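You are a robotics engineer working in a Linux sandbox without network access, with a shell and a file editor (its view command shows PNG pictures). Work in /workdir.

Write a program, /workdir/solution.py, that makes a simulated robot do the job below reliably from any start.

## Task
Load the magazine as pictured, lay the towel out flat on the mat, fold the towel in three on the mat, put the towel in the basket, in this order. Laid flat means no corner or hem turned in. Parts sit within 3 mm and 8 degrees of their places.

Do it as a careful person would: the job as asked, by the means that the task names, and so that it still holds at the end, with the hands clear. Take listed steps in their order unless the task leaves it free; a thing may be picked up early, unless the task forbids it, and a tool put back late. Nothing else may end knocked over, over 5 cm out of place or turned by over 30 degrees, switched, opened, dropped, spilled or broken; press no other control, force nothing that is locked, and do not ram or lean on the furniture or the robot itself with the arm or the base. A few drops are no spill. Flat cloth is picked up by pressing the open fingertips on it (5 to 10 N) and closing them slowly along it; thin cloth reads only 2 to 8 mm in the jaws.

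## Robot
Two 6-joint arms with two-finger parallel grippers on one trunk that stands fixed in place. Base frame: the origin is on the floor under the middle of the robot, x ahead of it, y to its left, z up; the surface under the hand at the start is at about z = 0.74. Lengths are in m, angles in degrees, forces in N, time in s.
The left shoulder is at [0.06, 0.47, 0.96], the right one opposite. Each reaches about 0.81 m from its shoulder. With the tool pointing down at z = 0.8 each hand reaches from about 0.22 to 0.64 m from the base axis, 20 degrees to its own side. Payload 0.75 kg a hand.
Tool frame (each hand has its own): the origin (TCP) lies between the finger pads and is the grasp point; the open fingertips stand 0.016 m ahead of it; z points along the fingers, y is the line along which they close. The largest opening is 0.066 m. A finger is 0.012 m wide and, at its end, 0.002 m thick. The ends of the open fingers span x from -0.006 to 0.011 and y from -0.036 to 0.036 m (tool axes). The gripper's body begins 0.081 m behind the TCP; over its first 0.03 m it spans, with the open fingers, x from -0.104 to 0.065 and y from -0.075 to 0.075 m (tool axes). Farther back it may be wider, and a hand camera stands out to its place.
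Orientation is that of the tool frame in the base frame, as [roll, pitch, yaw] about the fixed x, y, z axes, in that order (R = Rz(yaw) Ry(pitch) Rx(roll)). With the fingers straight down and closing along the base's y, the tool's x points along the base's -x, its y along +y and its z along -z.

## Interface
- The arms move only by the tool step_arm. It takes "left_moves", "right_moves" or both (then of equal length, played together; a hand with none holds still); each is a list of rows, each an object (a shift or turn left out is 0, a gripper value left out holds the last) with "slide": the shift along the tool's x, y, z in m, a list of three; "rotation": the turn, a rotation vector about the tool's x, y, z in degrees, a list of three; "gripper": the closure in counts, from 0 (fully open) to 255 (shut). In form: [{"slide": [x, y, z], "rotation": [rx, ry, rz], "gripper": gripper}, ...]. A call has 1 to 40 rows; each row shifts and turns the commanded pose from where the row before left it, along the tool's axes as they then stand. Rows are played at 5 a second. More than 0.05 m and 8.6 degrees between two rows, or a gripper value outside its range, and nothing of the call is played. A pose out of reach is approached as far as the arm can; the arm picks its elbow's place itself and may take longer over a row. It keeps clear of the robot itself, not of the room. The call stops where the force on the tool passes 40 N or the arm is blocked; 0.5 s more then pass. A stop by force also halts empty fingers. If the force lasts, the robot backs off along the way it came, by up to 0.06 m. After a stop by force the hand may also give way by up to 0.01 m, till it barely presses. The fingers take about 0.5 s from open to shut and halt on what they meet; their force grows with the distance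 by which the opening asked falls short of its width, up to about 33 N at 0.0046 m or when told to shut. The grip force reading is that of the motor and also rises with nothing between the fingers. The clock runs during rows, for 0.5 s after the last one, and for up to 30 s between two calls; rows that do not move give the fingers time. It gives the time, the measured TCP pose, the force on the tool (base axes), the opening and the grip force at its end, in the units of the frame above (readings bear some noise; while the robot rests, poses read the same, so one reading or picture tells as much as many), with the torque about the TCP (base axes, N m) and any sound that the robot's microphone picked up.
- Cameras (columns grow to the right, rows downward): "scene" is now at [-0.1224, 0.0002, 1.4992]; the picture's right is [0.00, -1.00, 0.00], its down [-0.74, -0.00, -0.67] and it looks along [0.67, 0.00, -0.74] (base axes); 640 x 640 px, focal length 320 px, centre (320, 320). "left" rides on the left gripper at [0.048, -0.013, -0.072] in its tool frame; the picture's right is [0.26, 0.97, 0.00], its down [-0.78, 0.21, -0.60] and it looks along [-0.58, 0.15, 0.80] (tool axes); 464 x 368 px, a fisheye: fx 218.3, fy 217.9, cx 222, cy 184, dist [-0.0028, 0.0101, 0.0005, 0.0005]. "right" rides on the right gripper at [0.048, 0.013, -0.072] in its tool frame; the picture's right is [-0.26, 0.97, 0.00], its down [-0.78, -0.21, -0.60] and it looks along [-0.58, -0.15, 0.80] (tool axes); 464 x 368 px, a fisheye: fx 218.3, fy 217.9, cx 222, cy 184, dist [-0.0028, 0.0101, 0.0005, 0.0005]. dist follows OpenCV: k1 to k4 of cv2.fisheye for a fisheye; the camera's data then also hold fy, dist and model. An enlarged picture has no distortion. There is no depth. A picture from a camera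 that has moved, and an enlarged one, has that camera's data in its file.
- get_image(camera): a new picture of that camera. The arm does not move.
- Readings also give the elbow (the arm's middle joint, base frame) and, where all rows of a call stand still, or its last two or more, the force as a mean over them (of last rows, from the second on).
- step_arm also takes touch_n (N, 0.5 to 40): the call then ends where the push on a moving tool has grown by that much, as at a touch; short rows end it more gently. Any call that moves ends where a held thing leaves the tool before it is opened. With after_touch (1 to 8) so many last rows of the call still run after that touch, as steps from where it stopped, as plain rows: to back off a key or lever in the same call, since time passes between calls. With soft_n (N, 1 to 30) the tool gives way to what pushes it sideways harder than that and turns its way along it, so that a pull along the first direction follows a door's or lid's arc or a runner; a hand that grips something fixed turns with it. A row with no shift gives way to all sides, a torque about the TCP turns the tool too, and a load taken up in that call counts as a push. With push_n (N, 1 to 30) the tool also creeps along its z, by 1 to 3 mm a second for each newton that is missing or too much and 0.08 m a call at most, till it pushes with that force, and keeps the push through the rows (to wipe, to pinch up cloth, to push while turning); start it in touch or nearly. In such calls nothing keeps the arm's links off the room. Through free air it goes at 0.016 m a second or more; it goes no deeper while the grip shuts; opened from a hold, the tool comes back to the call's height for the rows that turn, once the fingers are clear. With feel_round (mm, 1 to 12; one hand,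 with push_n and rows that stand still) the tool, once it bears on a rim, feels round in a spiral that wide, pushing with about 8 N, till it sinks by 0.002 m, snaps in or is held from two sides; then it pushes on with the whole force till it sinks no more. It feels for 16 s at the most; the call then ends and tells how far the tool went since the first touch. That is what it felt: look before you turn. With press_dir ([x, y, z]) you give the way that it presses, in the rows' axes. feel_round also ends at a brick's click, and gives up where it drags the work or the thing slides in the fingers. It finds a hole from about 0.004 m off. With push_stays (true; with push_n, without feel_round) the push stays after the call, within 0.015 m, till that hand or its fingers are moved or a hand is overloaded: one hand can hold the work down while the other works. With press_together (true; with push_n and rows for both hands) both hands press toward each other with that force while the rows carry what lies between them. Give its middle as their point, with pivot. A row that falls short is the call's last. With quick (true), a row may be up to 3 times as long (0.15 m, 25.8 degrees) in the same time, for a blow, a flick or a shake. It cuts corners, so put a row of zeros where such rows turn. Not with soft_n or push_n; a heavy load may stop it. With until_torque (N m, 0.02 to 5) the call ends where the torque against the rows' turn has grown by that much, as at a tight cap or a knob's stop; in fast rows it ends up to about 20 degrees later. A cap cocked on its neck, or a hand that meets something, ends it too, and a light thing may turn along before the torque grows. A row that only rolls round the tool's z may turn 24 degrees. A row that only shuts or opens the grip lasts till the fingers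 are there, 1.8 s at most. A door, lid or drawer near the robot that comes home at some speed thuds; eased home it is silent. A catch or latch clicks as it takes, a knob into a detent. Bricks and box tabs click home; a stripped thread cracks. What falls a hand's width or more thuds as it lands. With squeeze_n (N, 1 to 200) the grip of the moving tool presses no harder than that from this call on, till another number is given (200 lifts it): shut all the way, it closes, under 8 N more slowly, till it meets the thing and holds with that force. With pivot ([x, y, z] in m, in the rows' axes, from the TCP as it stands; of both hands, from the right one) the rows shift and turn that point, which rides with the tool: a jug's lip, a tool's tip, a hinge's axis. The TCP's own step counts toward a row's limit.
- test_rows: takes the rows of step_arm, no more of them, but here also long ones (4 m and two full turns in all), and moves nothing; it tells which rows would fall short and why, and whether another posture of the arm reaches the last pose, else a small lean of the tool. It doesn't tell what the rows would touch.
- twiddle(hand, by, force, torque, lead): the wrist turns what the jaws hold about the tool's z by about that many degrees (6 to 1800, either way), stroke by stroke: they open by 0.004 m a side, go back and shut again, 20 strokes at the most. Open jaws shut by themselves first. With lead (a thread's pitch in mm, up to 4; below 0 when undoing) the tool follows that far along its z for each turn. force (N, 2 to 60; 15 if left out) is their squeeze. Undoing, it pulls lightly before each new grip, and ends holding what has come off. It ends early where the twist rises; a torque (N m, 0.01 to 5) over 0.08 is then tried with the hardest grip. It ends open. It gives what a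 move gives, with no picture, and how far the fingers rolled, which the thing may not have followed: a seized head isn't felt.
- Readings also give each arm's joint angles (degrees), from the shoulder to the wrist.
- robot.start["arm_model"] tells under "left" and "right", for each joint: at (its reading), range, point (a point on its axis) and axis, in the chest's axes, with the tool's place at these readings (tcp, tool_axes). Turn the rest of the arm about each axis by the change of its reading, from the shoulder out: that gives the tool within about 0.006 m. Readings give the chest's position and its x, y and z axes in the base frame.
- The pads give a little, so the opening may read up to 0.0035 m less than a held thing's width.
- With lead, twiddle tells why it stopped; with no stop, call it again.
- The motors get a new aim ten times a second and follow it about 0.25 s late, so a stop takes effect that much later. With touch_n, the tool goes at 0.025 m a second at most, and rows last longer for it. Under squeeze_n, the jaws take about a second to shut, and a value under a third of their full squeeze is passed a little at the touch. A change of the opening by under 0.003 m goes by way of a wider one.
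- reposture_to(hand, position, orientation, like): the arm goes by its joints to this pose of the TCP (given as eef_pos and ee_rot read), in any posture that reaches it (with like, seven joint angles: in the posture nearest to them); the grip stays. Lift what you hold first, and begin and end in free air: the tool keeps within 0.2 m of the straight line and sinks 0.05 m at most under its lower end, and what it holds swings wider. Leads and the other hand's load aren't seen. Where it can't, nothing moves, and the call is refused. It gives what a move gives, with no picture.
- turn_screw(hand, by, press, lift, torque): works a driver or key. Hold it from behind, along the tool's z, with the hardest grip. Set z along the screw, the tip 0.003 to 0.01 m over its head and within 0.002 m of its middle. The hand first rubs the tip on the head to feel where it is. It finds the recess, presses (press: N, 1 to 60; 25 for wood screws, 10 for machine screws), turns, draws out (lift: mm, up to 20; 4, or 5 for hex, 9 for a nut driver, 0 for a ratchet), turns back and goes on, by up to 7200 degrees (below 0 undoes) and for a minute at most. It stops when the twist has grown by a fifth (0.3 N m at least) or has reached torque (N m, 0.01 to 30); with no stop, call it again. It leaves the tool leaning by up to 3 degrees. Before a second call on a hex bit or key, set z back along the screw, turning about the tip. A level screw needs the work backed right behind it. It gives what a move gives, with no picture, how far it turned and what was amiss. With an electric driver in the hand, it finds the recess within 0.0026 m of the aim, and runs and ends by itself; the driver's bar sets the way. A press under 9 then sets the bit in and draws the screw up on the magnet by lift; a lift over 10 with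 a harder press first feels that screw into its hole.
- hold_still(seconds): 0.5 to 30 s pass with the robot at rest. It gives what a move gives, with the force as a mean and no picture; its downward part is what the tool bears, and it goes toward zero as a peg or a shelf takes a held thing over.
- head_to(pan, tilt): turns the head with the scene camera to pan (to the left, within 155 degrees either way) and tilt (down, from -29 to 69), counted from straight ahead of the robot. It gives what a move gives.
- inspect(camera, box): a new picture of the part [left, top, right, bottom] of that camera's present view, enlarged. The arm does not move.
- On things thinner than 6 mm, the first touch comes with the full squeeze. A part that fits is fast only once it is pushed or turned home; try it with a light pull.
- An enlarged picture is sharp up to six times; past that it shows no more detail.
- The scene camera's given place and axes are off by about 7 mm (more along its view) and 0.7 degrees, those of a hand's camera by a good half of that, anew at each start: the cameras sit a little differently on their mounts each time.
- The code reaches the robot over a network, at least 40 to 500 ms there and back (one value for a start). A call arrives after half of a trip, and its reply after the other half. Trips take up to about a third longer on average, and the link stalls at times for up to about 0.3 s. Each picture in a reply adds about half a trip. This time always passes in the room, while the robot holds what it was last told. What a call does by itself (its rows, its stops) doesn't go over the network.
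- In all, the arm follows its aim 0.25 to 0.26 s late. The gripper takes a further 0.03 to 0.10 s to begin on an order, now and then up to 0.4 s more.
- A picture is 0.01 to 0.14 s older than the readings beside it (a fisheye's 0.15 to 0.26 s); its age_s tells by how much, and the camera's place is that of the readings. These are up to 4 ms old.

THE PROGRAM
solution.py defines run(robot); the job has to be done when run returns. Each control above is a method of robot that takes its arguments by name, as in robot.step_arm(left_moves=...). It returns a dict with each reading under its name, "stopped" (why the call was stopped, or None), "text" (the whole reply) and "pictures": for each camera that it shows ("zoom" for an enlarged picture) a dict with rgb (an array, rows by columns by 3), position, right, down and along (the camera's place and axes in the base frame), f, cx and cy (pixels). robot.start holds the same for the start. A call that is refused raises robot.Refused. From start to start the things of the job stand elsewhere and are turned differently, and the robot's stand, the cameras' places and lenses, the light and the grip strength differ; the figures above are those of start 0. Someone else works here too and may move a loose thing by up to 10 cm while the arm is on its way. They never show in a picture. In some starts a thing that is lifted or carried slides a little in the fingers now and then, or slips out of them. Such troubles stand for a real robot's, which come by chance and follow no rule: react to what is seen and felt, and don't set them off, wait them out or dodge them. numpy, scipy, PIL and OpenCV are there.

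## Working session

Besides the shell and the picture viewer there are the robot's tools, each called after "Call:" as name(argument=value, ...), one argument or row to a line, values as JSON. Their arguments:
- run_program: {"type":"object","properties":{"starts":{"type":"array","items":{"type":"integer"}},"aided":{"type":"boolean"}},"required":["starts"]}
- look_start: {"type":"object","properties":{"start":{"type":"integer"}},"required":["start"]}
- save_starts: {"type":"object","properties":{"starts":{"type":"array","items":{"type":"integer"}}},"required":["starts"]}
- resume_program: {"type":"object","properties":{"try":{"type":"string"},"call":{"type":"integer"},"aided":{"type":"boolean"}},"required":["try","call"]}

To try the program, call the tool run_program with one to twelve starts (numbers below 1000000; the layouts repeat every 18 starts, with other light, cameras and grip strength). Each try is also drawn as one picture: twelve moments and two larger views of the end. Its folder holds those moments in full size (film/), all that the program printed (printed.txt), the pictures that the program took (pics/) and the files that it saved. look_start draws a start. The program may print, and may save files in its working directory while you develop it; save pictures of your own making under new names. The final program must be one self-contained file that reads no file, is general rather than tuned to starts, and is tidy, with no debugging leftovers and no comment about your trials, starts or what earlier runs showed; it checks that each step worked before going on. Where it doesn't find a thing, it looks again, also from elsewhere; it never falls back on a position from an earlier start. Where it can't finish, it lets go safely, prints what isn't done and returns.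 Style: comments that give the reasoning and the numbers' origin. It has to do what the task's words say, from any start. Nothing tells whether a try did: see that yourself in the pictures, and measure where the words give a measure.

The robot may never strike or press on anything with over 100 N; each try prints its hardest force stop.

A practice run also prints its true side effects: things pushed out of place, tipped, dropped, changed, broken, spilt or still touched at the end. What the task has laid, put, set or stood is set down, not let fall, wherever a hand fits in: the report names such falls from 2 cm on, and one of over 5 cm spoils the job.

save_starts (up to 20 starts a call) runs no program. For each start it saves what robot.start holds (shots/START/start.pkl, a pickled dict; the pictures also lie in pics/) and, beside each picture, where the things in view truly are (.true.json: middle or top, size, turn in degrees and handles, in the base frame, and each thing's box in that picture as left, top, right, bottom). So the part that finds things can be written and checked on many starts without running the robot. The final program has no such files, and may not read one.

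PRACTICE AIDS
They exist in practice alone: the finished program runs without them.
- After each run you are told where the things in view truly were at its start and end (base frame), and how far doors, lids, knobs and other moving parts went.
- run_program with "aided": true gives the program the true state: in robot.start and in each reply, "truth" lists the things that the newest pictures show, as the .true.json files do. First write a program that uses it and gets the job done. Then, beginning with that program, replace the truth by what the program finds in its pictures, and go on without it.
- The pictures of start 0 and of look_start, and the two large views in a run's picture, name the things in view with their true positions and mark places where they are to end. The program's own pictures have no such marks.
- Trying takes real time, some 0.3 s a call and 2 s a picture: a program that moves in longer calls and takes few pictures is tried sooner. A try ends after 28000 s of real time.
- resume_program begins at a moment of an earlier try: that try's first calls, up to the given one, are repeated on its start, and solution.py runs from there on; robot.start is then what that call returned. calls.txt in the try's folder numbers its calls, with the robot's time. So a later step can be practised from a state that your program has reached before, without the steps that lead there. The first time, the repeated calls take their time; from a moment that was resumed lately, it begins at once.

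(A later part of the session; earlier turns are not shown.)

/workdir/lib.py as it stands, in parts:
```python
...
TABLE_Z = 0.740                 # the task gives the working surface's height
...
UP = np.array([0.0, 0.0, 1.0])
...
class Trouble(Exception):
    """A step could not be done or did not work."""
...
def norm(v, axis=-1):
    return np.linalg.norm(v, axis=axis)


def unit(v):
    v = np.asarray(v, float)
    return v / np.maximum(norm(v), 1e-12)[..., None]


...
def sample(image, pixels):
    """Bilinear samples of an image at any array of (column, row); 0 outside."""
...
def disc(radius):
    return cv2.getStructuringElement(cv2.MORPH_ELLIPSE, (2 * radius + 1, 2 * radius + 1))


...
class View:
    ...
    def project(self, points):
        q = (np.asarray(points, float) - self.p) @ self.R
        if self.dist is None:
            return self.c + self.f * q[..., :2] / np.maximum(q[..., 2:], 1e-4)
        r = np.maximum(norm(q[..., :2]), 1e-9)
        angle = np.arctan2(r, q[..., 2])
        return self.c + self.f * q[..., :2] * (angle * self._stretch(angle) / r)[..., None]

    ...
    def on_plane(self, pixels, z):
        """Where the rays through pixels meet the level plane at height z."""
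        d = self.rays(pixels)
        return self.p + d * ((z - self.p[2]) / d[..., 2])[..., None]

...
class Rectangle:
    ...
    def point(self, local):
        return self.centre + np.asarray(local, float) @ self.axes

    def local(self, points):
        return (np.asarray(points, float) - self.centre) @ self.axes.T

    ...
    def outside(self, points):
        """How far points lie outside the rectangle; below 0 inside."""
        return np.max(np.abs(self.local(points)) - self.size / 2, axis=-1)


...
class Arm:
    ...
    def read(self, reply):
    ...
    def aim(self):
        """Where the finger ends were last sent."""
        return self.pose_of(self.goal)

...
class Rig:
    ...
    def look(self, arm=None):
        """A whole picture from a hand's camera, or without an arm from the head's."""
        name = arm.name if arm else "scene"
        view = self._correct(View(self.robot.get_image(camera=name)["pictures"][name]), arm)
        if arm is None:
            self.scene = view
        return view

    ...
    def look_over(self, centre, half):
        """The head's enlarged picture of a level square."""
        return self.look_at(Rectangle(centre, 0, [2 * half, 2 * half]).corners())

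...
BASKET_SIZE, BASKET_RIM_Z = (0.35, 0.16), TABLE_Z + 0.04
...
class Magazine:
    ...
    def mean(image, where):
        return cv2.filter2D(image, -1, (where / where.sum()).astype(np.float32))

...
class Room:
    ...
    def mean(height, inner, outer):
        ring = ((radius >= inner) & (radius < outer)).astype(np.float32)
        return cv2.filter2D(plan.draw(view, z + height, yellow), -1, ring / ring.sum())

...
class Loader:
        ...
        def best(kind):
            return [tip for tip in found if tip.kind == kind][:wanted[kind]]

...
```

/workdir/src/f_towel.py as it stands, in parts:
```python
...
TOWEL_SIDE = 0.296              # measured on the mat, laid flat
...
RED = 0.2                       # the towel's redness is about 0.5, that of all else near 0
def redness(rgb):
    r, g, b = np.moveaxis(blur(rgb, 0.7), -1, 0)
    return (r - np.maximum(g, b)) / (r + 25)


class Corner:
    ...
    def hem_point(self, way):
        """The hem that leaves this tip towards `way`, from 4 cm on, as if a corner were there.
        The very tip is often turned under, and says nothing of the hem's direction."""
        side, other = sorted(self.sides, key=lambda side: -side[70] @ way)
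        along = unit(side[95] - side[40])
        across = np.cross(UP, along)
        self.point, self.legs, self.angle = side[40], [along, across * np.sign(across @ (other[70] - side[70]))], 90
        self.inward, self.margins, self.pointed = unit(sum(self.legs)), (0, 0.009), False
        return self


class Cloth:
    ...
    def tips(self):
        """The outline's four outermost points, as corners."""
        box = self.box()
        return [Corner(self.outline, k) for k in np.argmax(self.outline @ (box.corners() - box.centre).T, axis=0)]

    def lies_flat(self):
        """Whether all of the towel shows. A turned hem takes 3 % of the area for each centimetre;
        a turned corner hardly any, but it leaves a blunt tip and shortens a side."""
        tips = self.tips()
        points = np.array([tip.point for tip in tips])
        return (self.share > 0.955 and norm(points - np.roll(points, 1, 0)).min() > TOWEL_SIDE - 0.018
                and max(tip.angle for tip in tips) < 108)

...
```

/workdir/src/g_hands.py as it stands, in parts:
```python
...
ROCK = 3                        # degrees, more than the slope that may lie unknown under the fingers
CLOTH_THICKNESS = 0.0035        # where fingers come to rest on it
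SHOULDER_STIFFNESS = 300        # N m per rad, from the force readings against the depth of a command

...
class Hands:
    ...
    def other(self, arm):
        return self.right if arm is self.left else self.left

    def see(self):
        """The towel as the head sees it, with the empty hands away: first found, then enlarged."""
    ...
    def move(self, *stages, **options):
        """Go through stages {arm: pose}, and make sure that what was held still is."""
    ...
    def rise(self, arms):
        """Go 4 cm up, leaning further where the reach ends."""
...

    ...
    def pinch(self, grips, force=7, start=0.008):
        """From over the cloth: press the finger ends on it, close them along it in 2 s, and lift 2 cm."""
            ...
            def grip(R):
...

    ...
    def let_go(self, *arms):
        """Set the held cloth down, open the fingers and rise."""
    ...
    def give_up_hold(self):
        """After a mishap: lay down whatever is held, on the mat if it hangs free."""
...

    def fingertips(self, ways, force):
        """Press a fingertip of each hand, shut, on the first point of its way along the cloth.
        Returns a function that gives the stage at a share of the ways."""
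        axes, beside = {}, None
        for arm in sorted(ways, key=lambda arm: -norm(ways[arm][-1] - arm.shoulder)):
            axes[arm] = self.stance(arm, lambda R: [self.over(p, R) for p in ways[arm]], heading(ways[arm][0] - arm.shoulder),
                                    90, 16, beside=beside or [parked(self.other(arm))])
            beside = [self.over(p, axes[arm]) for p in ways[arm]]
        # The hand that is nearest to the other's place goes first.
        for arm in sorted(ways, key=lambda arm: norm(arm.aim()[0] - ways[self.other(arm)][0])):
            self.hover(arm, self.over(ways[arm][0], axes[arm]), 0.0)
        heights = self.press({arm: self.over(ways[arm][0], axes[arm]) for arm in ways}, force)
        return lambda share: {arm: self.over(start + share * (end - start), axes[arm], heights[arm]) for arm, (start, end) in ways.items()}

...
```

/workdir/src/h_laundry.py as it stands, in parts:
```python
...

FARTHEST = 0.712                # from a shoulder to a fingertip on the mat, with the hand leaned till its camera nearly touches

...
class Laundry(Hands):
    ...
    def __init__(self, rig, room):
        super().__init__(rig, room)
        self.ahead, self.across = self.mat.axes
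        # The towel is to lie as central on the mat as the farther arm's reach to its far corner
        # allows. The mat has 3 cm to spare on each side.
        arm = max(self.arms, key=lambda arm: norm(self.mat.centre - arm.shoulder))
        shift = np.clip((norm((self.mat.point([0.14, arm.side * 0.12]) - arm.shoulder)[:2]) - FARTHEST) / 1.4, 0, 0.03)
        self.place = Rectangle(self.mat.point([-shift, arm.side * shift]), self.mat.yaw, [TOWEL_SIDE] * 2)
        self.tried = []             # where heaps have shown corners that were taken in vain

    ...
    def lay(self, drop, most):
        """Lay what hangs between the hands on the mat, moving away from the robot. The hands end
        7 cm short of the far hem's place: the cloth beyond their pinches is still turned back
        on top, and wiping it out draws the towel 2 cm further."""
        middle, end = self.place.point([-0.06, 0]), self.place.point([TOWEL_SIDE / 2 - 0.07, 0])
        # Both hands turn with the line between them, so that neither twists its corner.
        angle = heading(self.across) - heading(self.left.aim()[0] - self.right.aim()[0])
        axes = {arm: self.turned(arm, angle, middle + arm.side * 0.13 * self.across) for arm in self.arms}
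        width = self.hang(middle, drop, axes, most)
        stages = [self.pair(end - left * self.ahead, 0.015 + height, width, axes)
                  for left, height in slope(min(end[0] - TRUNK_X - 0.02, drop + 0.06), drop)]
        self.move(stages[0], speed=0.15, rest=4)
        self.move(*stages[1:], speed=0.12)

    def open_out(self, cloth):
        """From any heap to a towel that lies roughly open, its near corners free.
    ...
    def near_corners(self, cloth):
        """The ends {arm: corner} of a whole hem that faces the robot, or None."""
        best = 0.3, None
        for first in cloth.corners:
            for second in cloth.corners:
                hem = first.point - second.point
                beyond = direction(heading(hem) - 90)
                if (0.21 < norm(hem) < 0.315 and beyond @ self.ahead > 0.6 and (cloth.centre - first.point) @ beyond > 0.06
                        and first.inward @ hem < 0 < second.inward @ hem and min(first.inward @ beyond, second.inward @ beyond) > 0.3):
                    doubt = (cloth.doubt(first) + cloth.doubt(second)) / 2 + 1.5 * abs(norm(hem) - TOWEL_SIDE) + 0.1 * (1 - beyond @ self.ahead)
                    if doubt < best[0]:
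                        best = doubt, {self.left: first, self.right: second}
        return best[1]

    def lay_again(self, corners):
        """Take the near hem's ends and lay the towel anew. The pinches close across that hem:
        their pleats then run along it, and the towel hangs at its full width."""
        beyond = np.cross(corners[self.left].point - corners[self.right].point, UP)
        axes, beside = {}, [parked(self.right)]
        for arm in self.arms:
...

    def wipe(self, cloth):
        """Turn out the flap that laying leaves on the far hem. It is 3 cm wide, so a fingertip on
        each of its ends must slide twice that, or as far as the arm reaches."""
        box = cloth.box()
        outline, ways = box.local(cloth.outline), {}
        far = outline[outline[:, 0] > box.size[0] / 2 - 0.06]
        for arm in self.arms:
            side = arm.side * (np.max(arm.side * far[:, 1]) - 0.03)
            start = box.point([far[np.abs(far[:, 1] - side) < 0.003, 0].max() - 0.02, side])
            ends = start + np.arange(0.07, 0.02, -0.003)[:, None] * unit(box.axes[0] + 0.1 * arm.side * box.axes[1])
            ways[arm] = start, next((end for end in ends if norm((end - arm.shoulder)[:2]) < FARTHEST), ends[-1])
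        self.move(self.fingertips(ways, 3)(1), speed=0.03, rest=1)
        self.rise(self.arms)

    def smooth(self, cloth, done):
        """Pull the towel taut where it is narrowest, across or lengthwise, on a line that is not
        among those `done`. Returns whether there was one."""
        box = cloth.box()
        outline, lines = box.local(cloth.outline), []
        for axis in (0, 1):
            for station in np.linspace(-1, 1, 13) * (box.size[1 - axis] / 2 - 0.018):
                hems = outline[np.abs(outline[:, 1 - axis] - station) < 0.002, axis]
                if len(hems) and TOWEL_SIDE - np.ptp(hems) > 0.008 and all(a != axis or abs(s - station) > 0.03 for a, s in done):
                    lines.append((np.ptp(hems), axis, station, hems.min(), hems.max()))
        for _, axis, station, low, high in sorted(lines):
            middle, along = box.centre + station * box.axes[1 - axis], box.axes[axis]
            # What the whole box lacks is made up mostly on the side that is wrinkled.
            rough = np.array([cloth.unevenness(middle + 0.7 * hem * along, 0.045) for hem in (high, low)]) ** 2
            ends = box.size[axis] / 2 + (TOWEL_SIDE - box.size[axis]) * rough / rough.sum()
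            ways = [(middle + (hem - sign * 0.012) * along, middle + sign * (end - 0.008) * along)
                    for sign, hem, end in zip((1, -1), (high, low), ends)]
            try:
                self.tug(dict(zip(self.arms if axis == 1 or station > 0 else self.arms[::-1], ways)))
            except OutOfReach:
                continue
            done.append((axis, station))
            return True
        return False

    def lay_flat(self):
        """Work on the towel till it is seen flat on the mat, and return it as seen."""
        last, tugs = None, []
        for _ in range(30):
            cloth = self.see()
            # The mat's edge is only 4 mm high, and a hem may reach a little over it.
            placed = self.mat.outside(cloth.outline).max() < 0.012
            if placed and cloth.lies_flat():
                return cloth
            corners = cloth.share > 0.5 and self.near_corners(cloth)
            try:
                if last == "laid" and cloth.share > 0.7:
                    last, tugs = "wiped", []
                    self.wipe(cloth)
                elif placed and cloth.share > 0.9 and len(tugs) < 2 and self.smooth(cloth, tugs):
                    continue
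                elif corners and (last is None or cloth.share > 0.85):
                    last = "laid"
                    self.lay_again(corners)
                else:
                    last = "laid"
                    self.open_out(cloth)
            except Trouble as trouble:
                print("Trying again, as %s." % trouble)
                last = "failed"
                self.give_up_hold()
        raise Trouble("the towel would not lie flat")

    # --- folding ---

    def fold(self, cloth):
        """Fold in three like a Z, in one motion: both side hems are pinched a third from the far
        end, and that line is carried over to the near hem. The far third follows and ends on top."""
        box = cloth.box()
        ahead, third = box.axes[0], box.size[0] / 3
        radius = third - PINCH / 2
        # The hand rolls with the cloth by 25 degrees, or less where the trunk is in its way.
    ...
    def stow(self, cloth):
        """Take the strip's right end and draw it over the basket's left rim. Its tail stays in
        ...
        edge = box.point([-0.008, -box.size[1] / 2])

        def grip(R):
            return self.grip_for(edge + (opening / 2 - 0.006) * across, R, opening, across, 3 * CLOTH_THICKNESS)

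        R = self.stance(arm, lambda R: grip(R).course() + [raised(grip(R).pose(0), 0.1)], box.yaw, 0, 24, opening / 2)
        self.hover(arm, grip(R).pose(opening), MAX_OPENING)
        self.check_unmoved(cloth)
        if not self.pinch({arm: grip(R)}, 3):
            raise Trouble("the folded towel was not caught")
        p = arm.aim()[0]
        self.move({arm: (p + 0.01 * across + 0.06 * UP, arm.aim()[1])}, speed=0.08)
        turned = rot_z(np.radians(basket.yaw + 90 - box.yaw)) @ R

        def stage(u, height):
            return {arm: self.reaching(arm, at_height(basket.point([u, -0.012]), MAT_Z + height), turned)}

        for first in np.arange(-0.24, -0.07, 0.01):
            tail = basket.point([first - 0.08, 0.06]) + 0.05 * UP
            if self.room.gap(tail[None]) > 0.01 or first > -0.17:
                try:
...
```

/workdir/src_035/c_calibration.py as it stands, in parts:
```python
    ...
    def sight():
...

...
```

View /workdir/m.png

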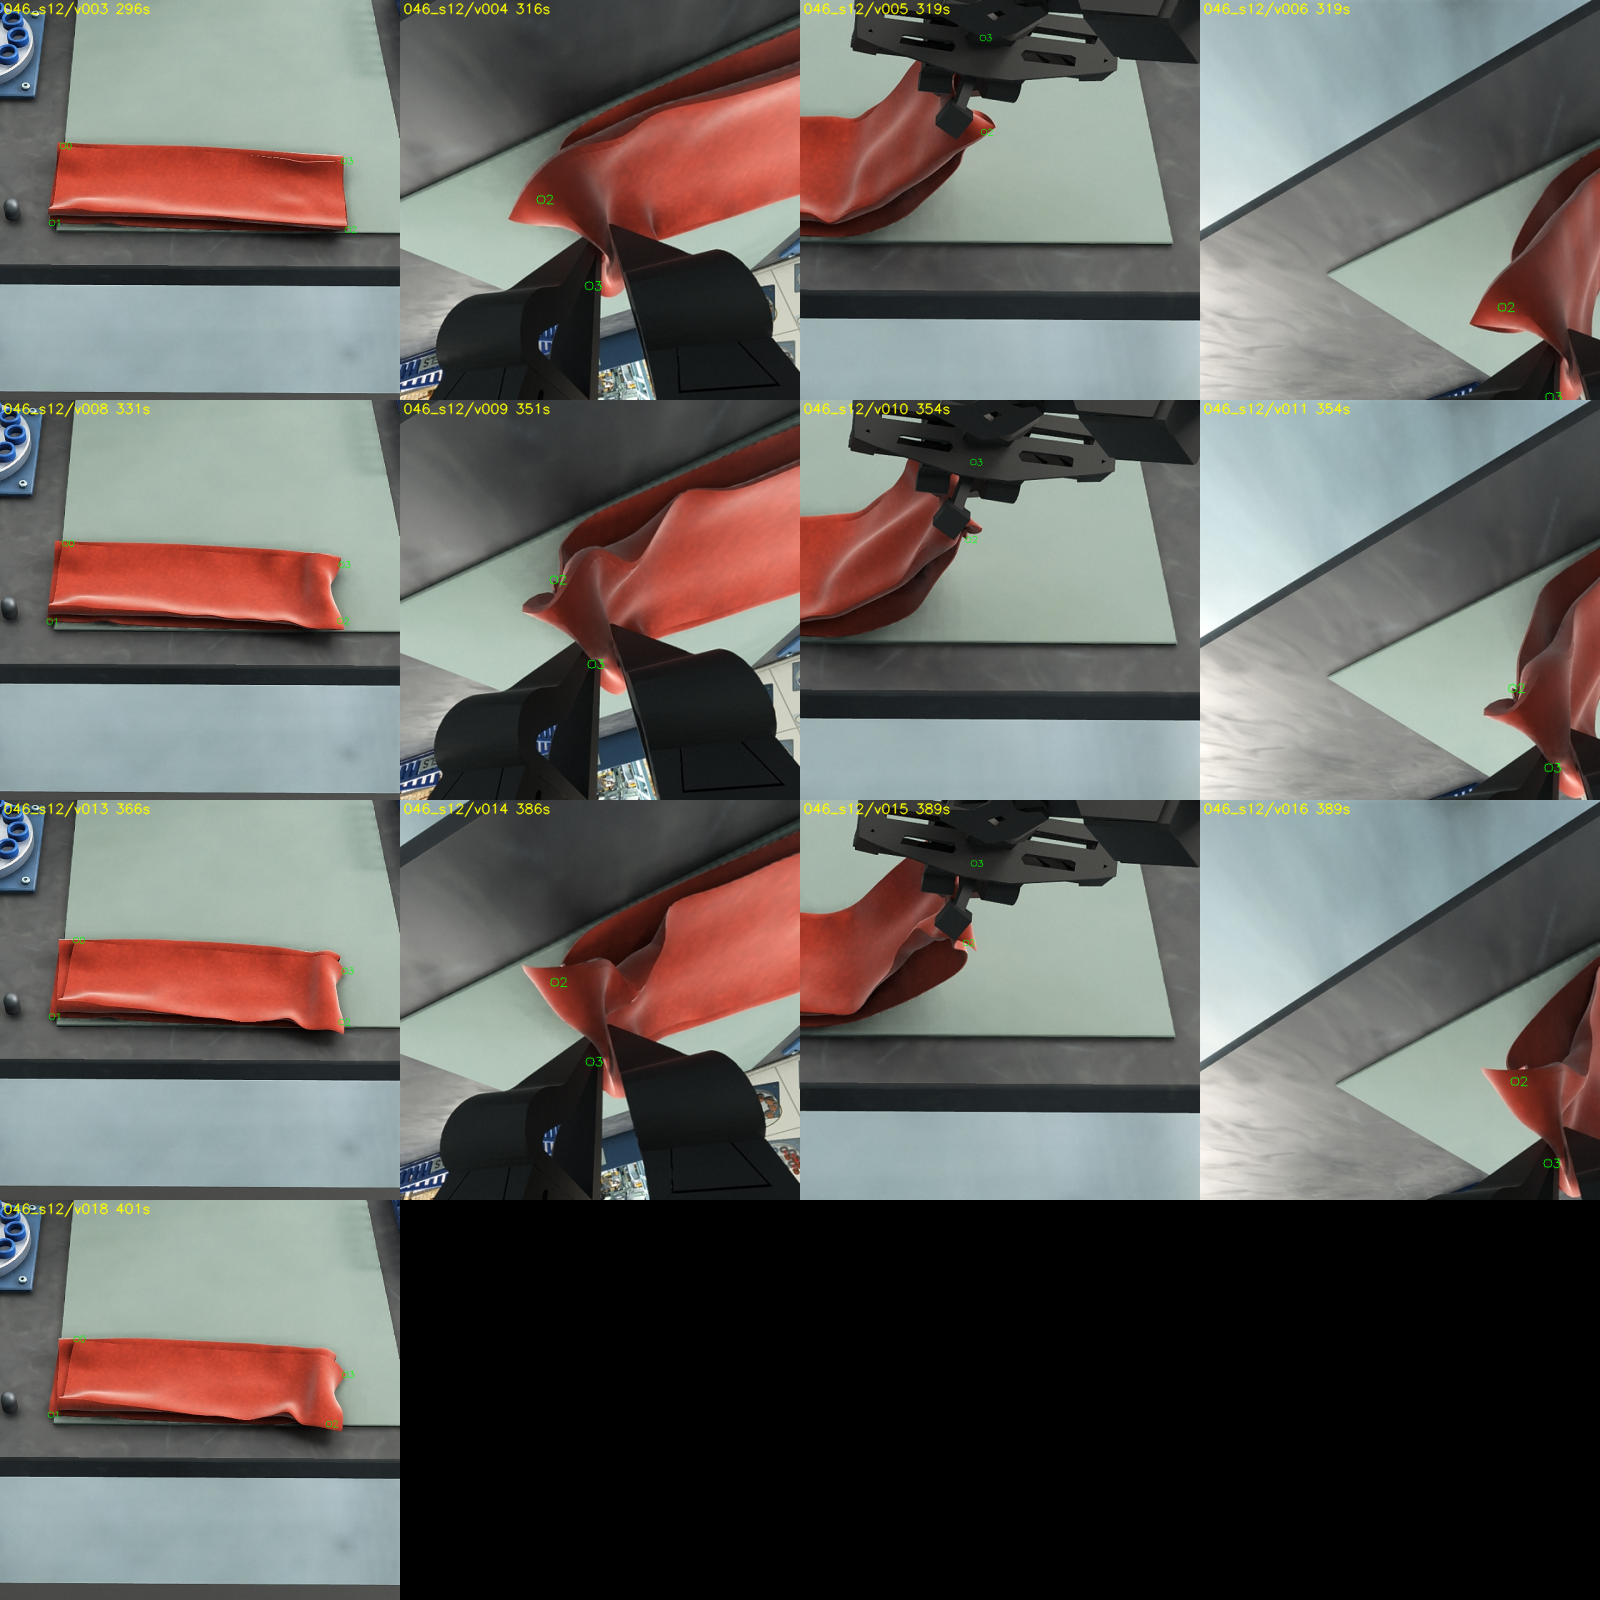

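```bash
cd /workdir && cp -r src src_041 && python3 - <<'E'
p='src/h_laundry.py'; s=open(p).read()
s=s.replace("""FARTHEST = 0.712 ""","""FARTHEST = 0.712 """)
s=s.replace("""/ 1.4, 0, 0.03)""","""/ 1.4, 0, 0.022)""")
s=s.replace("""        7 cm short of the far hem's place: the cloth beyond their pinches is still turned back
        on top, and wiping it out draws the towel 2 cm further.\"\"\"""","""        6 cm short of the far hem's place, as the 3 cm of cloth beyond their pinches are still
        turned back on top.\"\"\"""").replace("TOWEL_SIDE / 2 - 0.07, 0]","TOWEL_SIDE / 2 - 0.058, 0]")
s=s.replace("""                        best = doubt, {self.left: first, self.right: second}
        return best[1]
""","""                        best = doubt, {self.left: first, self.right: second}
        if best[1] is None and cloth.share > 0.78:
            # A corner is turned under, but the box shows where it belongs.
            box = cloth.box()
            return {arm: tip.moved(box.point([-1, arm.side] * box.size / 2), box.axes * [[1], [-arm.side]])
                    for arm, tip in zip(self.arms, cloth.tips())}
        return best[1]
""")
a=s.index("    def wipe(self, cloth):"); b=s.index("    def smooth(")
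s=s[:a]+'''    def turn_out(self, cloth, done):
        """Turn out the flap that laying leaves on the far hem. One fingertip holds the towel while
        the other slides against the flap's edge; once a part has tipped over, the rest follows.
        The line is the one where most is missing, or near the middle, and not among those `done`.
        Returns whether there was one."""
        box = cloth.box()
        outline, lines = box.local(cloth.outline), []
        for station in np.linspace(-1, 1, 21) * (box.size[1] / 2 - 0.025):
            hems = outline[np.abs(outline[:, 1] - station) < 0.002, 0]
            if len(hems) and 0.012 < TOWEL_SIDE - np.ptp(hems) < 0.09 and all(abs(s - station) > 0.03 for s in done):
                lines.append((np.ptp(hems) + 0.1 * abs(station), station, hems.min(), hems.max()))
        for _, station, near, far in sorted(lines):
            # The raised fold hides about 8 mm of the flap's width; the stroke begins 2 cm before its edge.
            flap = max(TOWEL_SIDE - (far - near), 0.022) + 0.008
            start, end, hold = (box.point([u, station]) for u in (far - flap - 0.02, far + flap / 2, near + 0.03))
            arm = min(self.arms, key=lambda arm: norm(end - arm.shoulder))
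            try:
                stage = self.fingertips({arm: (start, end), self.other(arm): (hold, hold)}, 5)
            except OutOfReach:
                continue
            self.move(stage(1), speed=0.03, rest=2)
            self.rise(self.arms)
            done.append(station)
            return True
        return False

'''+s[b:]
a=s.index("    def lay_flat(self):"); b=s.index("    # --- folding ---")
s=s[:a]+'''    def lay_flat(self):
        """Work on the towel till it is seen flat on the mat, and return it as seen."""
        laid, strokes, tugs = False, [], []
        for _ in range(40):
            cloth = self.see()
            # The mat's edge is only 4 mm high, and a hem may reach a little over it.
            placed = self.mat.outside(cloth.outline).max() < 0.012
            flat = placed and cloth.lies_flat()
            if flat and (cloth.share > 0.98 or len(tugs) > 1):
                return cloth
            try:
                if laid and not flat and cloth.share > 0.75 and len(strokes) < 2 and self.turn_out(cloth, strokes):
                    continue
                if placed and cloth.share > 0.9 and len(tugs) < 2 and self.smooth(cloth, tugs):
                    continue
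                if flat:
                    return cloth
                # A hem that has been held and has not opened the towel was a fold.
                corners = cloth.share > (0.7 if laid else 0.5) and self.near_corners(cloth)
                laid, strokes, tugs = True, [], []
                if corners:
                    self.lay_again(corners)
                else:
                    self.open_out(cloth)
            except Trouble as trouble:
                laid = self.recover(trouble, cloth)
        raise Trouble("the towel would not lie flat")

'''+s[b:]
s=s.replace("""                laid = self.recover(trouble, cloth)""","""                self.recover(trouble)""")
s=s.replace("""3 * CLOTH_THICKNESS)""","""STACK_STEP)""").replace("if not self.pinch({arm: grip(R)}, 3):","if not self.pinch({arm: grip(R)}, 6):")
s=s.replace("""        p = arm.aim()[0]
        self.move({arm: (p + 0.01 * across + 0.06 * UP, arm.aim()[1])}, speed=0.08)
""","""        p, held = arm.aim()
        lift = [{arm: (p + along * across + height * UP, held)} for along, height in ((-0.015, 0), (0.01, 0.04), (0.04, 0.08))]
        self.move(*lift[1:], speed=0.08, rest=1)
        # A layer that was missed still lies where the strip's near corner was, in the head's sight.
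        view = self.rig.look_over(edge + 0.06 * across, 0.13)
        spots = box.point([[u - box.size[0] / 2, v - box.size[1] / 2] for u in np.arange(0.01, 0.035, 0.005) for v in np.arange(0.015, 0.06, 0.005)])
        if np.mean(sample(redness(view.rgb), view.project(spots)) > RED) > 0.15:
            self.move(*lift[1::-1], speed=0.08)
            self.let_go(arm)
            raise Trouble("the towel's lowest layer was not caught")
""")
s+='''
    def is_folded(self, cloth):
        """Whether the towel is a strip a third as wide as it is long. The top layer's hem may
        stand up, and then seems 2 cm further away."""
        width, length = cloth.box().size
        return 0.085 < width < 0.135 and 0.27 < length < 0.325 and cloth.share < 0.42

    def is_stowed(self):
        """Whether the towel lies at full length inside the basket's rim."""
        cloth, basket = self.see(), self.find_basket()
        view = self.rig.look_over(basket.centre, 0.22)
        red = np.argwhere(cv2.morphologyEx((redness(view.rgb) > RED).astype(np.uint8), cv2.MORPH_OPEN, disc(1)))[:, ::-1]
        # What lies inside is seen through the rim's opening or the slots of the near walls.
        beyond = np.min([basket.outside(view.on_plane(red, z)) for z in (TABLE_Z, TABLE_Z + 0.02, BASKET_RIM_Z)], axis=0)
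        on_rim = np.abs(basket.outside(view.on_plane(red, BASKET_RIM_Z)) + 0.002) < 0.002
        return basket.outside(cloth.centre) < 0 and np.mean(beyond > 0.004) < 0.005 and np.mean(on_rim) < 0.005 and cloth.box().size.max() > 0.25

    def find_basket(self):
        """The basket as it stands now."""
        for _ in range(2):
            basket = find_basket(self.rig.look())
            if basket:
                self.room.basket = basket
                return basket
        raise Trouble("the basket was not found")

    def run(self, done):
        """Do the three steps, and keep the list `done` of those that hold."""
        for _ in range(8):
            folded = "folded" in done and self.is_folded(cloth := self.see())
            if not folded:
                done.clear()
                cloth = self.lay_flat()
                done.append("flat")
            try:
                if not folded:
                    self.fold(cloth)
                    cloth = self.see()
                    if not (self.is_folded(cloth) and self.mat.outside(cloth.outline).max() < 0.02):
                        raise Trouble("the fold came out crooked")
                    done.append("folded")
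                self.find_basket()
                self.stow(cloth)
                if not self.is_stowed():
                    done.remove("folded")
                    raise Trouble("the towel does not lie well in the basket")
                done.append("stowed")
                return
            except Trouble as trouble:
                self.recover(trouble)
        raise Trouble("the towel would not be folded and put away")
'''
open(p,'w').write(s)

p='src/f_towel.py'; s=open(p).read()
s=s.replace("""        self.point, self.legs, self.angle = side[40], [along, across * np.sign(across @ (other[70] - side[70]))], 90
        self.inward, self.margins, self.pointed = unit(sum(self.legs)), (0, 0.009), False
        return self
""","""        self.margins = 0, 0.009
        return self.moved(side[40], [along, across * np.sign(across @ (other[70] - side[70]))])

    def moved(self, point, legs):
        \"\"\"This corner as a right angle at a place where the outline has no tip.\"\"\"
        self.point, self.legs, self.angle, self.inward, self.pointed = point, legs, 90, unit(sum(legs)), False
        return self
""")
open(p,'w').write(s)
p='src/g_hands.py'; s=open(p).read()
s=s.replace("""CLOTH_THICKNESS = 0.0035        # where fingers come to rest on it
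""","""CLOTH_THICKNESS = 0.0035        # how far over the ground the finger ends are reckoned when they bear on cloth
STACK_STEP = 0.002              # how much higher they stand on three layers than on the bare mat
""")
s=s.replace("""    def fingertips(self, ways, force):""","""    def recover(self, trouble):
        print("Trying again, as %s." % trouble)
        self.give_up_hold()

    def fingertips(self, ways, force):""")
open(p,'w').write(s)
E
cat src/c_calibration.py | sed -n 1,206p
```

```text
# ----------------------------------------------------------------------------
# Calibration on the mat
# ----------------------------------------------------------------------------

def mat_region(view, seeds):
    """Pixels of the mat's colour that hang together with the seed points, or None."""
    image = blur(view.rgb, 0.8)
    pixels = view.project(seeds)
    pixels = pixels[view.inside(pixels, 2)]
    r, g, b = sample(image, pixels).T
    greenish = (g > 1.03 * r) & (g > 0.88 * b) & (g > 60)
    if greenish.sum() < 5:
        return None
    # Colours are compared with the seeds' in logarithms, which cancels light and colour cast.
    ratio = np.log(image + 4) - np.log(np.median(sample(image, pixels[greenish]), axis=0) + 4)
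    light = ratio.mean(2)
    alike = (np.abs(light) < 0.25) & (norm(ratio - light[..., None]) < 0.06)
    count, labels = cv2.connectedComponents(cv2.morphologyEx(alike.astype(np.uint8), cv2.MORPH_OPEN, disc(1)))
    hits = np.bincount(labels[tuple(np.round(pixels).astype(int).T[::-1])], minlength=count)
    hits[0] = 0
    return np.isin(labels, np.flatnonzero(hits >= max(3, 0.1 * hits.max()))) if hits.max() >= 3 else None


def mat_edge_bearings(view, mat):
    """Rays to the places where the mat borders on the table, to a fraction of a pixel."""
    steps = np.linspace(-0.13, 0.13, 9)
    region = mat_region(view, mat.point([[a, b] for a in steps for b in steps]))
    if region is None:
        return np.zeros((0, 3))
    pixels = np.vstack(outlines(region)).astype(float)
    soft = blur(region, 2)
    outward = -unit(sample(np.dstack([cv2.Sobel(soft, -1, 1, 0), cv2.Sobel(soft, -1, 0, 1)]), pixels))
    along = np.arange(-4, 6.01, 0.25)
    profile = sample(blur(view.rgb, 0.8), pixels[:, None] + along[:, None] * outward[:, None])
    inner, outer = profile[:, :5].mean(1), profile[:, -5:].mean(1)
    # The table is a darker grey; black fingers or the red towel only hide the edge.
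    table = (outer[:, 1] > 0.3 * inner[:, 1]) & (outer[:, 1] < 0.85 * inner[:, 1]) & (outer[:, 0] < 1.25 * outer[:, 1])
    slope = profile[:, :-2, 1] - profile[:, 2:, 1]
    weight = np.maximum(slope - 0.5 * slope.max(1, keepdims=True), 0) ** 2
    offset = weight @ along[1:-1] / (weight.sum(1) + 1e-9)
    return view.bearings((pixels + offset[:, None] * outward)[table][::3])


def off_the_sides(bearings, p, R, mat):
    """Angle of each ray from each of the mat's four sides, for a camera at p, R."""
    corners = mat.corners() - p
    return bearings @ R.T @ unit(np.cross(corners, np.roll(corners, -1, 0))).T


def fit_camera_to_mat(view, mat):
    """The camera pose that lays the seen edges on the mat's sides: (p, R, rays, their sides)."""
    bearings = mat_edge_bearings(view, mat)
    if len(bearings) < 40:
        return None

    def misses(x):
        return off_the_sides(bearings, view.p + x[:3], turn(x[3:]) @ view.R, mat) * view.f[0]

    x, every = np.zeros(6), np.arange(len(bearings))
    for tolerance in (20, 10, 5, 2, 1, 0.5):            # pixels
        sides = np.abs(misses(x)).argmin(1)
        x = least_squares(lambda x: np.r_[0.5 * robust(misses(x)[every, sides] / tolerance), x[:3] / 0.02, x[3:] / 0.07],
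                          x, method="lm").x
    good = np.abs(misses(x)[every, sides]) < 0.8
    if good.mean() < 0.6 or np.sum(np.bincount(sides[good], minlength=4) >= 8) < 3:
        return None
    return view.p + x[:3], turn(x[3:]) @ view.R, bearings[good], sides[good]


def find_mat(view):
    """The mat in a picture of the head's camera, as a rectangle, or None."""
    plan = Plan([0.55, 0.0], 0.55, 0.005)
    top = blur(plan.draw(view, MAT_Z), 1) + 4
    r, g, b = np.moveaxis(top, 2, 0)
    # The mat is the largest patch that is both greener and lighter than the table, and plain.
    green = np.clip(np.log(g * g / (r * b)), -0.3, 0.3) + 0.3 * np.log(np.minimum(g, 150))
    rough = np.minimum(np.abs(cv2.Laplacian(np.log(g), -1)), 0.1)
    side = int(0.3 / plan.cell)
    score = cv2.blur(green - 5 * rough, (side, side), borderType=cv2.BORDER_CONSTANT)
    centre = plan.points(cv2.minMaxLoc(score)[3], MAT_Z)
    steps = np.linspace(-0.1, 0.1, 7)
    region = mat_region(view, centre + [[a, b, 0] for a in steps for b in steps])
    if region is None:
        return None
    middle, size, yaw = cv2.minAreaRect(view.on_plane(outlines(region)[0], MAT_Z)[:, :2].astype(np.float32))
    if np.abs(np.array(size) - MAT_SIDE).max() > 0.04:
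        return None
    return Rectangle(at_height(middle, MAT_Z), wrap(yaw, 90), [MAT_SIDE, MAT_SIDE])


def calibrate_head(rig):
    """Find the mat and correct the head's camera so that it shows a level square of the
    right size. From here on the mat defines the coordinates."""
    for pan, tilt in ((0, 52), (-8, 46), (8, 58)):
        rig.take(rig.robot.head_to(pan=pan, tilt=tilt))
        mat = find_mat(rig.look())
        if mat is None:
            continue
        view = rig.look_over(mat.centre, 0.22)
        fit = fit_camera_to_mat(view, mat)
        if fit is not None:
            rig.head_fix = fit[0] - view.p, fit[1] @ view.R.T
            rig.look()
            return mat
    raise Trouble("the mat was not found")


def finger_end_bearings(view, arm):
    """Rays to the short near edge of each finger's end, seen dark against the mat, with the
    edges' places in the tool's axes. The end is 12 mm wide and 2 mm thick (robot's data)."""
    green = blur(view.rgb[..., 1], 0.7)
    threshold = (np.percentile(green, 80) + np.percentile(green, 10)) / 2
    fine = cv2.resize(green, None, fx=4, fy=4, interpolation=cv2.INTER_CUBIC)
    pixels = (np.vstack(outlines(fine < threshold)) + 0.5) / 4 - 0.5
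    tcp, R = arm.tcp
    eye, rays = R.T @ (view.raw[0] - tcp), view.bearings(pixels) @ (R.T @ view.raw[1]).T
    points = eye + rays * ((FINGER_END[2] - eye[2]) / rays[:, 2])[:, None]
    found = []
    for sign in (-1, 1):
        edge = FINGER_END + [0.0058, sign * (arm.opening / 2 + 0.001), 0]
        near = np.flatnonzero((np.abs(points[:, 1] - edge[1]) < 0.011) & (np.abs(points[:, 0] - edge[0]) < 0.016))
        if len(near) == 0:
            return []
        top = near[points[near, 0] > points[near, 0].max() - 0.0004]
        if np.ptp(points[top, 1]) > 0.004:
            return []
        middle = [points[top, 0].mean(), (points[top, 1].min() + points[top, 1].max()) / 2, FINGER_END[2]]
        found.append((unit(view.raw[1].T @ R @ (middle - eye)), view.raw[1].T @ (tcp + R @ edge - view.raw[0])))
    return found


def calibrate_arm(rig, arm, mat):
    """Fit the joints' offsets and the camera's mount to views of the mat and of the fingers."""
    s = arm.side
    sightings, fingers = [], []

    def sight():
        view = rig.look(arm)
        fit = fit_camera_to_mat(view, mat)
        if fit is not None:
            sightings.append((view.raw, fit[2], fit[3]))

    def misses(x):
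        errors = x[:6], x[6:9], x[9:]
        parts = [off_the_sides(rays, *arm.place_camera(*raw, errors), mat)[np.arange(len(rays)), sides] * 218
                 for raw, rays, sides in sightings]
        return parts, [(unit(turn(x[12:]).T @ (edge - x[9:12])) - ray) * 218 for ray, edge in fingers]

    def solve():
        # The priors are the sizes of the errors that the robot's data give.
        spread = np.r_[np.radians([2, 1.5, 1.5, 4, 4, 4]), 0.008, 0.008, 0.002, [0.005] * 3, [0.008] * 3]
        x = np.r_[arm.offsets, arm.shift, arm.mount]
        for tolerance in (5, 0.5):
            def residuals(x):
                edges, ends = misses(x)
                return np.concatenate([0.5 * robust(e / tolerance) for e in edges] + [e / 0.1 for e in ends] + [x / spread])
            x = least_squares(residuals, x, method="lm").x
        arm.goal = arm.goal + x[:6] - arm.offsets
        arm.offsets, arm.shift, arm.mount = x[:6], x[6:9], x[9:]
        return np.median(np.abs(np.concatenate(misses(x)[0])))

    # Stations over the robot's half of the mat, clear of the card behind it. They spread over
    # reach, height and the turn of the wrist: x and y from the mat's middle, z, yaw, lean, roll.
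    stations = [(-0.14, 0.08, 0.87, -10, 0, 0), (-0.08, 0.06, 0.80, -30, 0, 0), (-0.10, 0.05, 0.97, 20, 5, 12),
                (-0.08, 0.24, 0.98, -75, -5, -10), (-0.03, 0.22, 0.90, -85, 0, 0), (-0.19, 0.12, 0.90, -15, 15, -12),
                (-0.12, 0.14, 1.02, -50, -12, 10), (-0.08, 0.12, 0.89, -110, 0, 0), (-0.14, 0.2, 1.05, -30, 5, 0),
                (-0.12, 0.1, 0.94, 40, 0, 0)]
    for x, y, z, yaw, lean, roll in stations:
        p = at_height(mat.centre + [x, s * y, 0], z)
        R = arm.leaned_out(p, pointing(s * yaw, lean) @ turn([np.radians(s * roll), 0, 0]))
        if R is None:
            continue
        rig.go(arm, p, R, swing=True, speed=0.25, opening=0.05, rest=2)
        if z > 0.85:
            sight()
        else:
            # Low over the mat, both finger ends stand out against it.
            for opening in (0.06, 0.025):
                rig.grip(arm, opening, rest=3)
                fingers += finger_end_bearings(rig.enlarge([110, 60, 334, 284], arm), arm)
        if len(sightings) >= 7:
            break
    if len(sightings) < 4 or len(fingers) < 2 or solve() > 0.6:
        raise Trouble("the %s arm could not be calibrated" % arm.name)


def parked(arm):
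    """A pose high up at the side, where an arm hides nothing of the table from the head."""
    return np.array([0.22, arm.side * 0.57, 1.08]), pointing(0)


def park(rig, *arms):
    rig.move({arm: [parked(arm)] for arm in arms}, swing=True, speed=0.25)


def calibrate(rig):
    for arm in rig.arms:
        rig.anchor(arm)
    park(rig, *rig.arms)
    mat = calibrate_head(rig)
    for arm in rig.arms:
        calibrate_arm(rig, arm, mat)
        park(rig, arm)
    return mat
```

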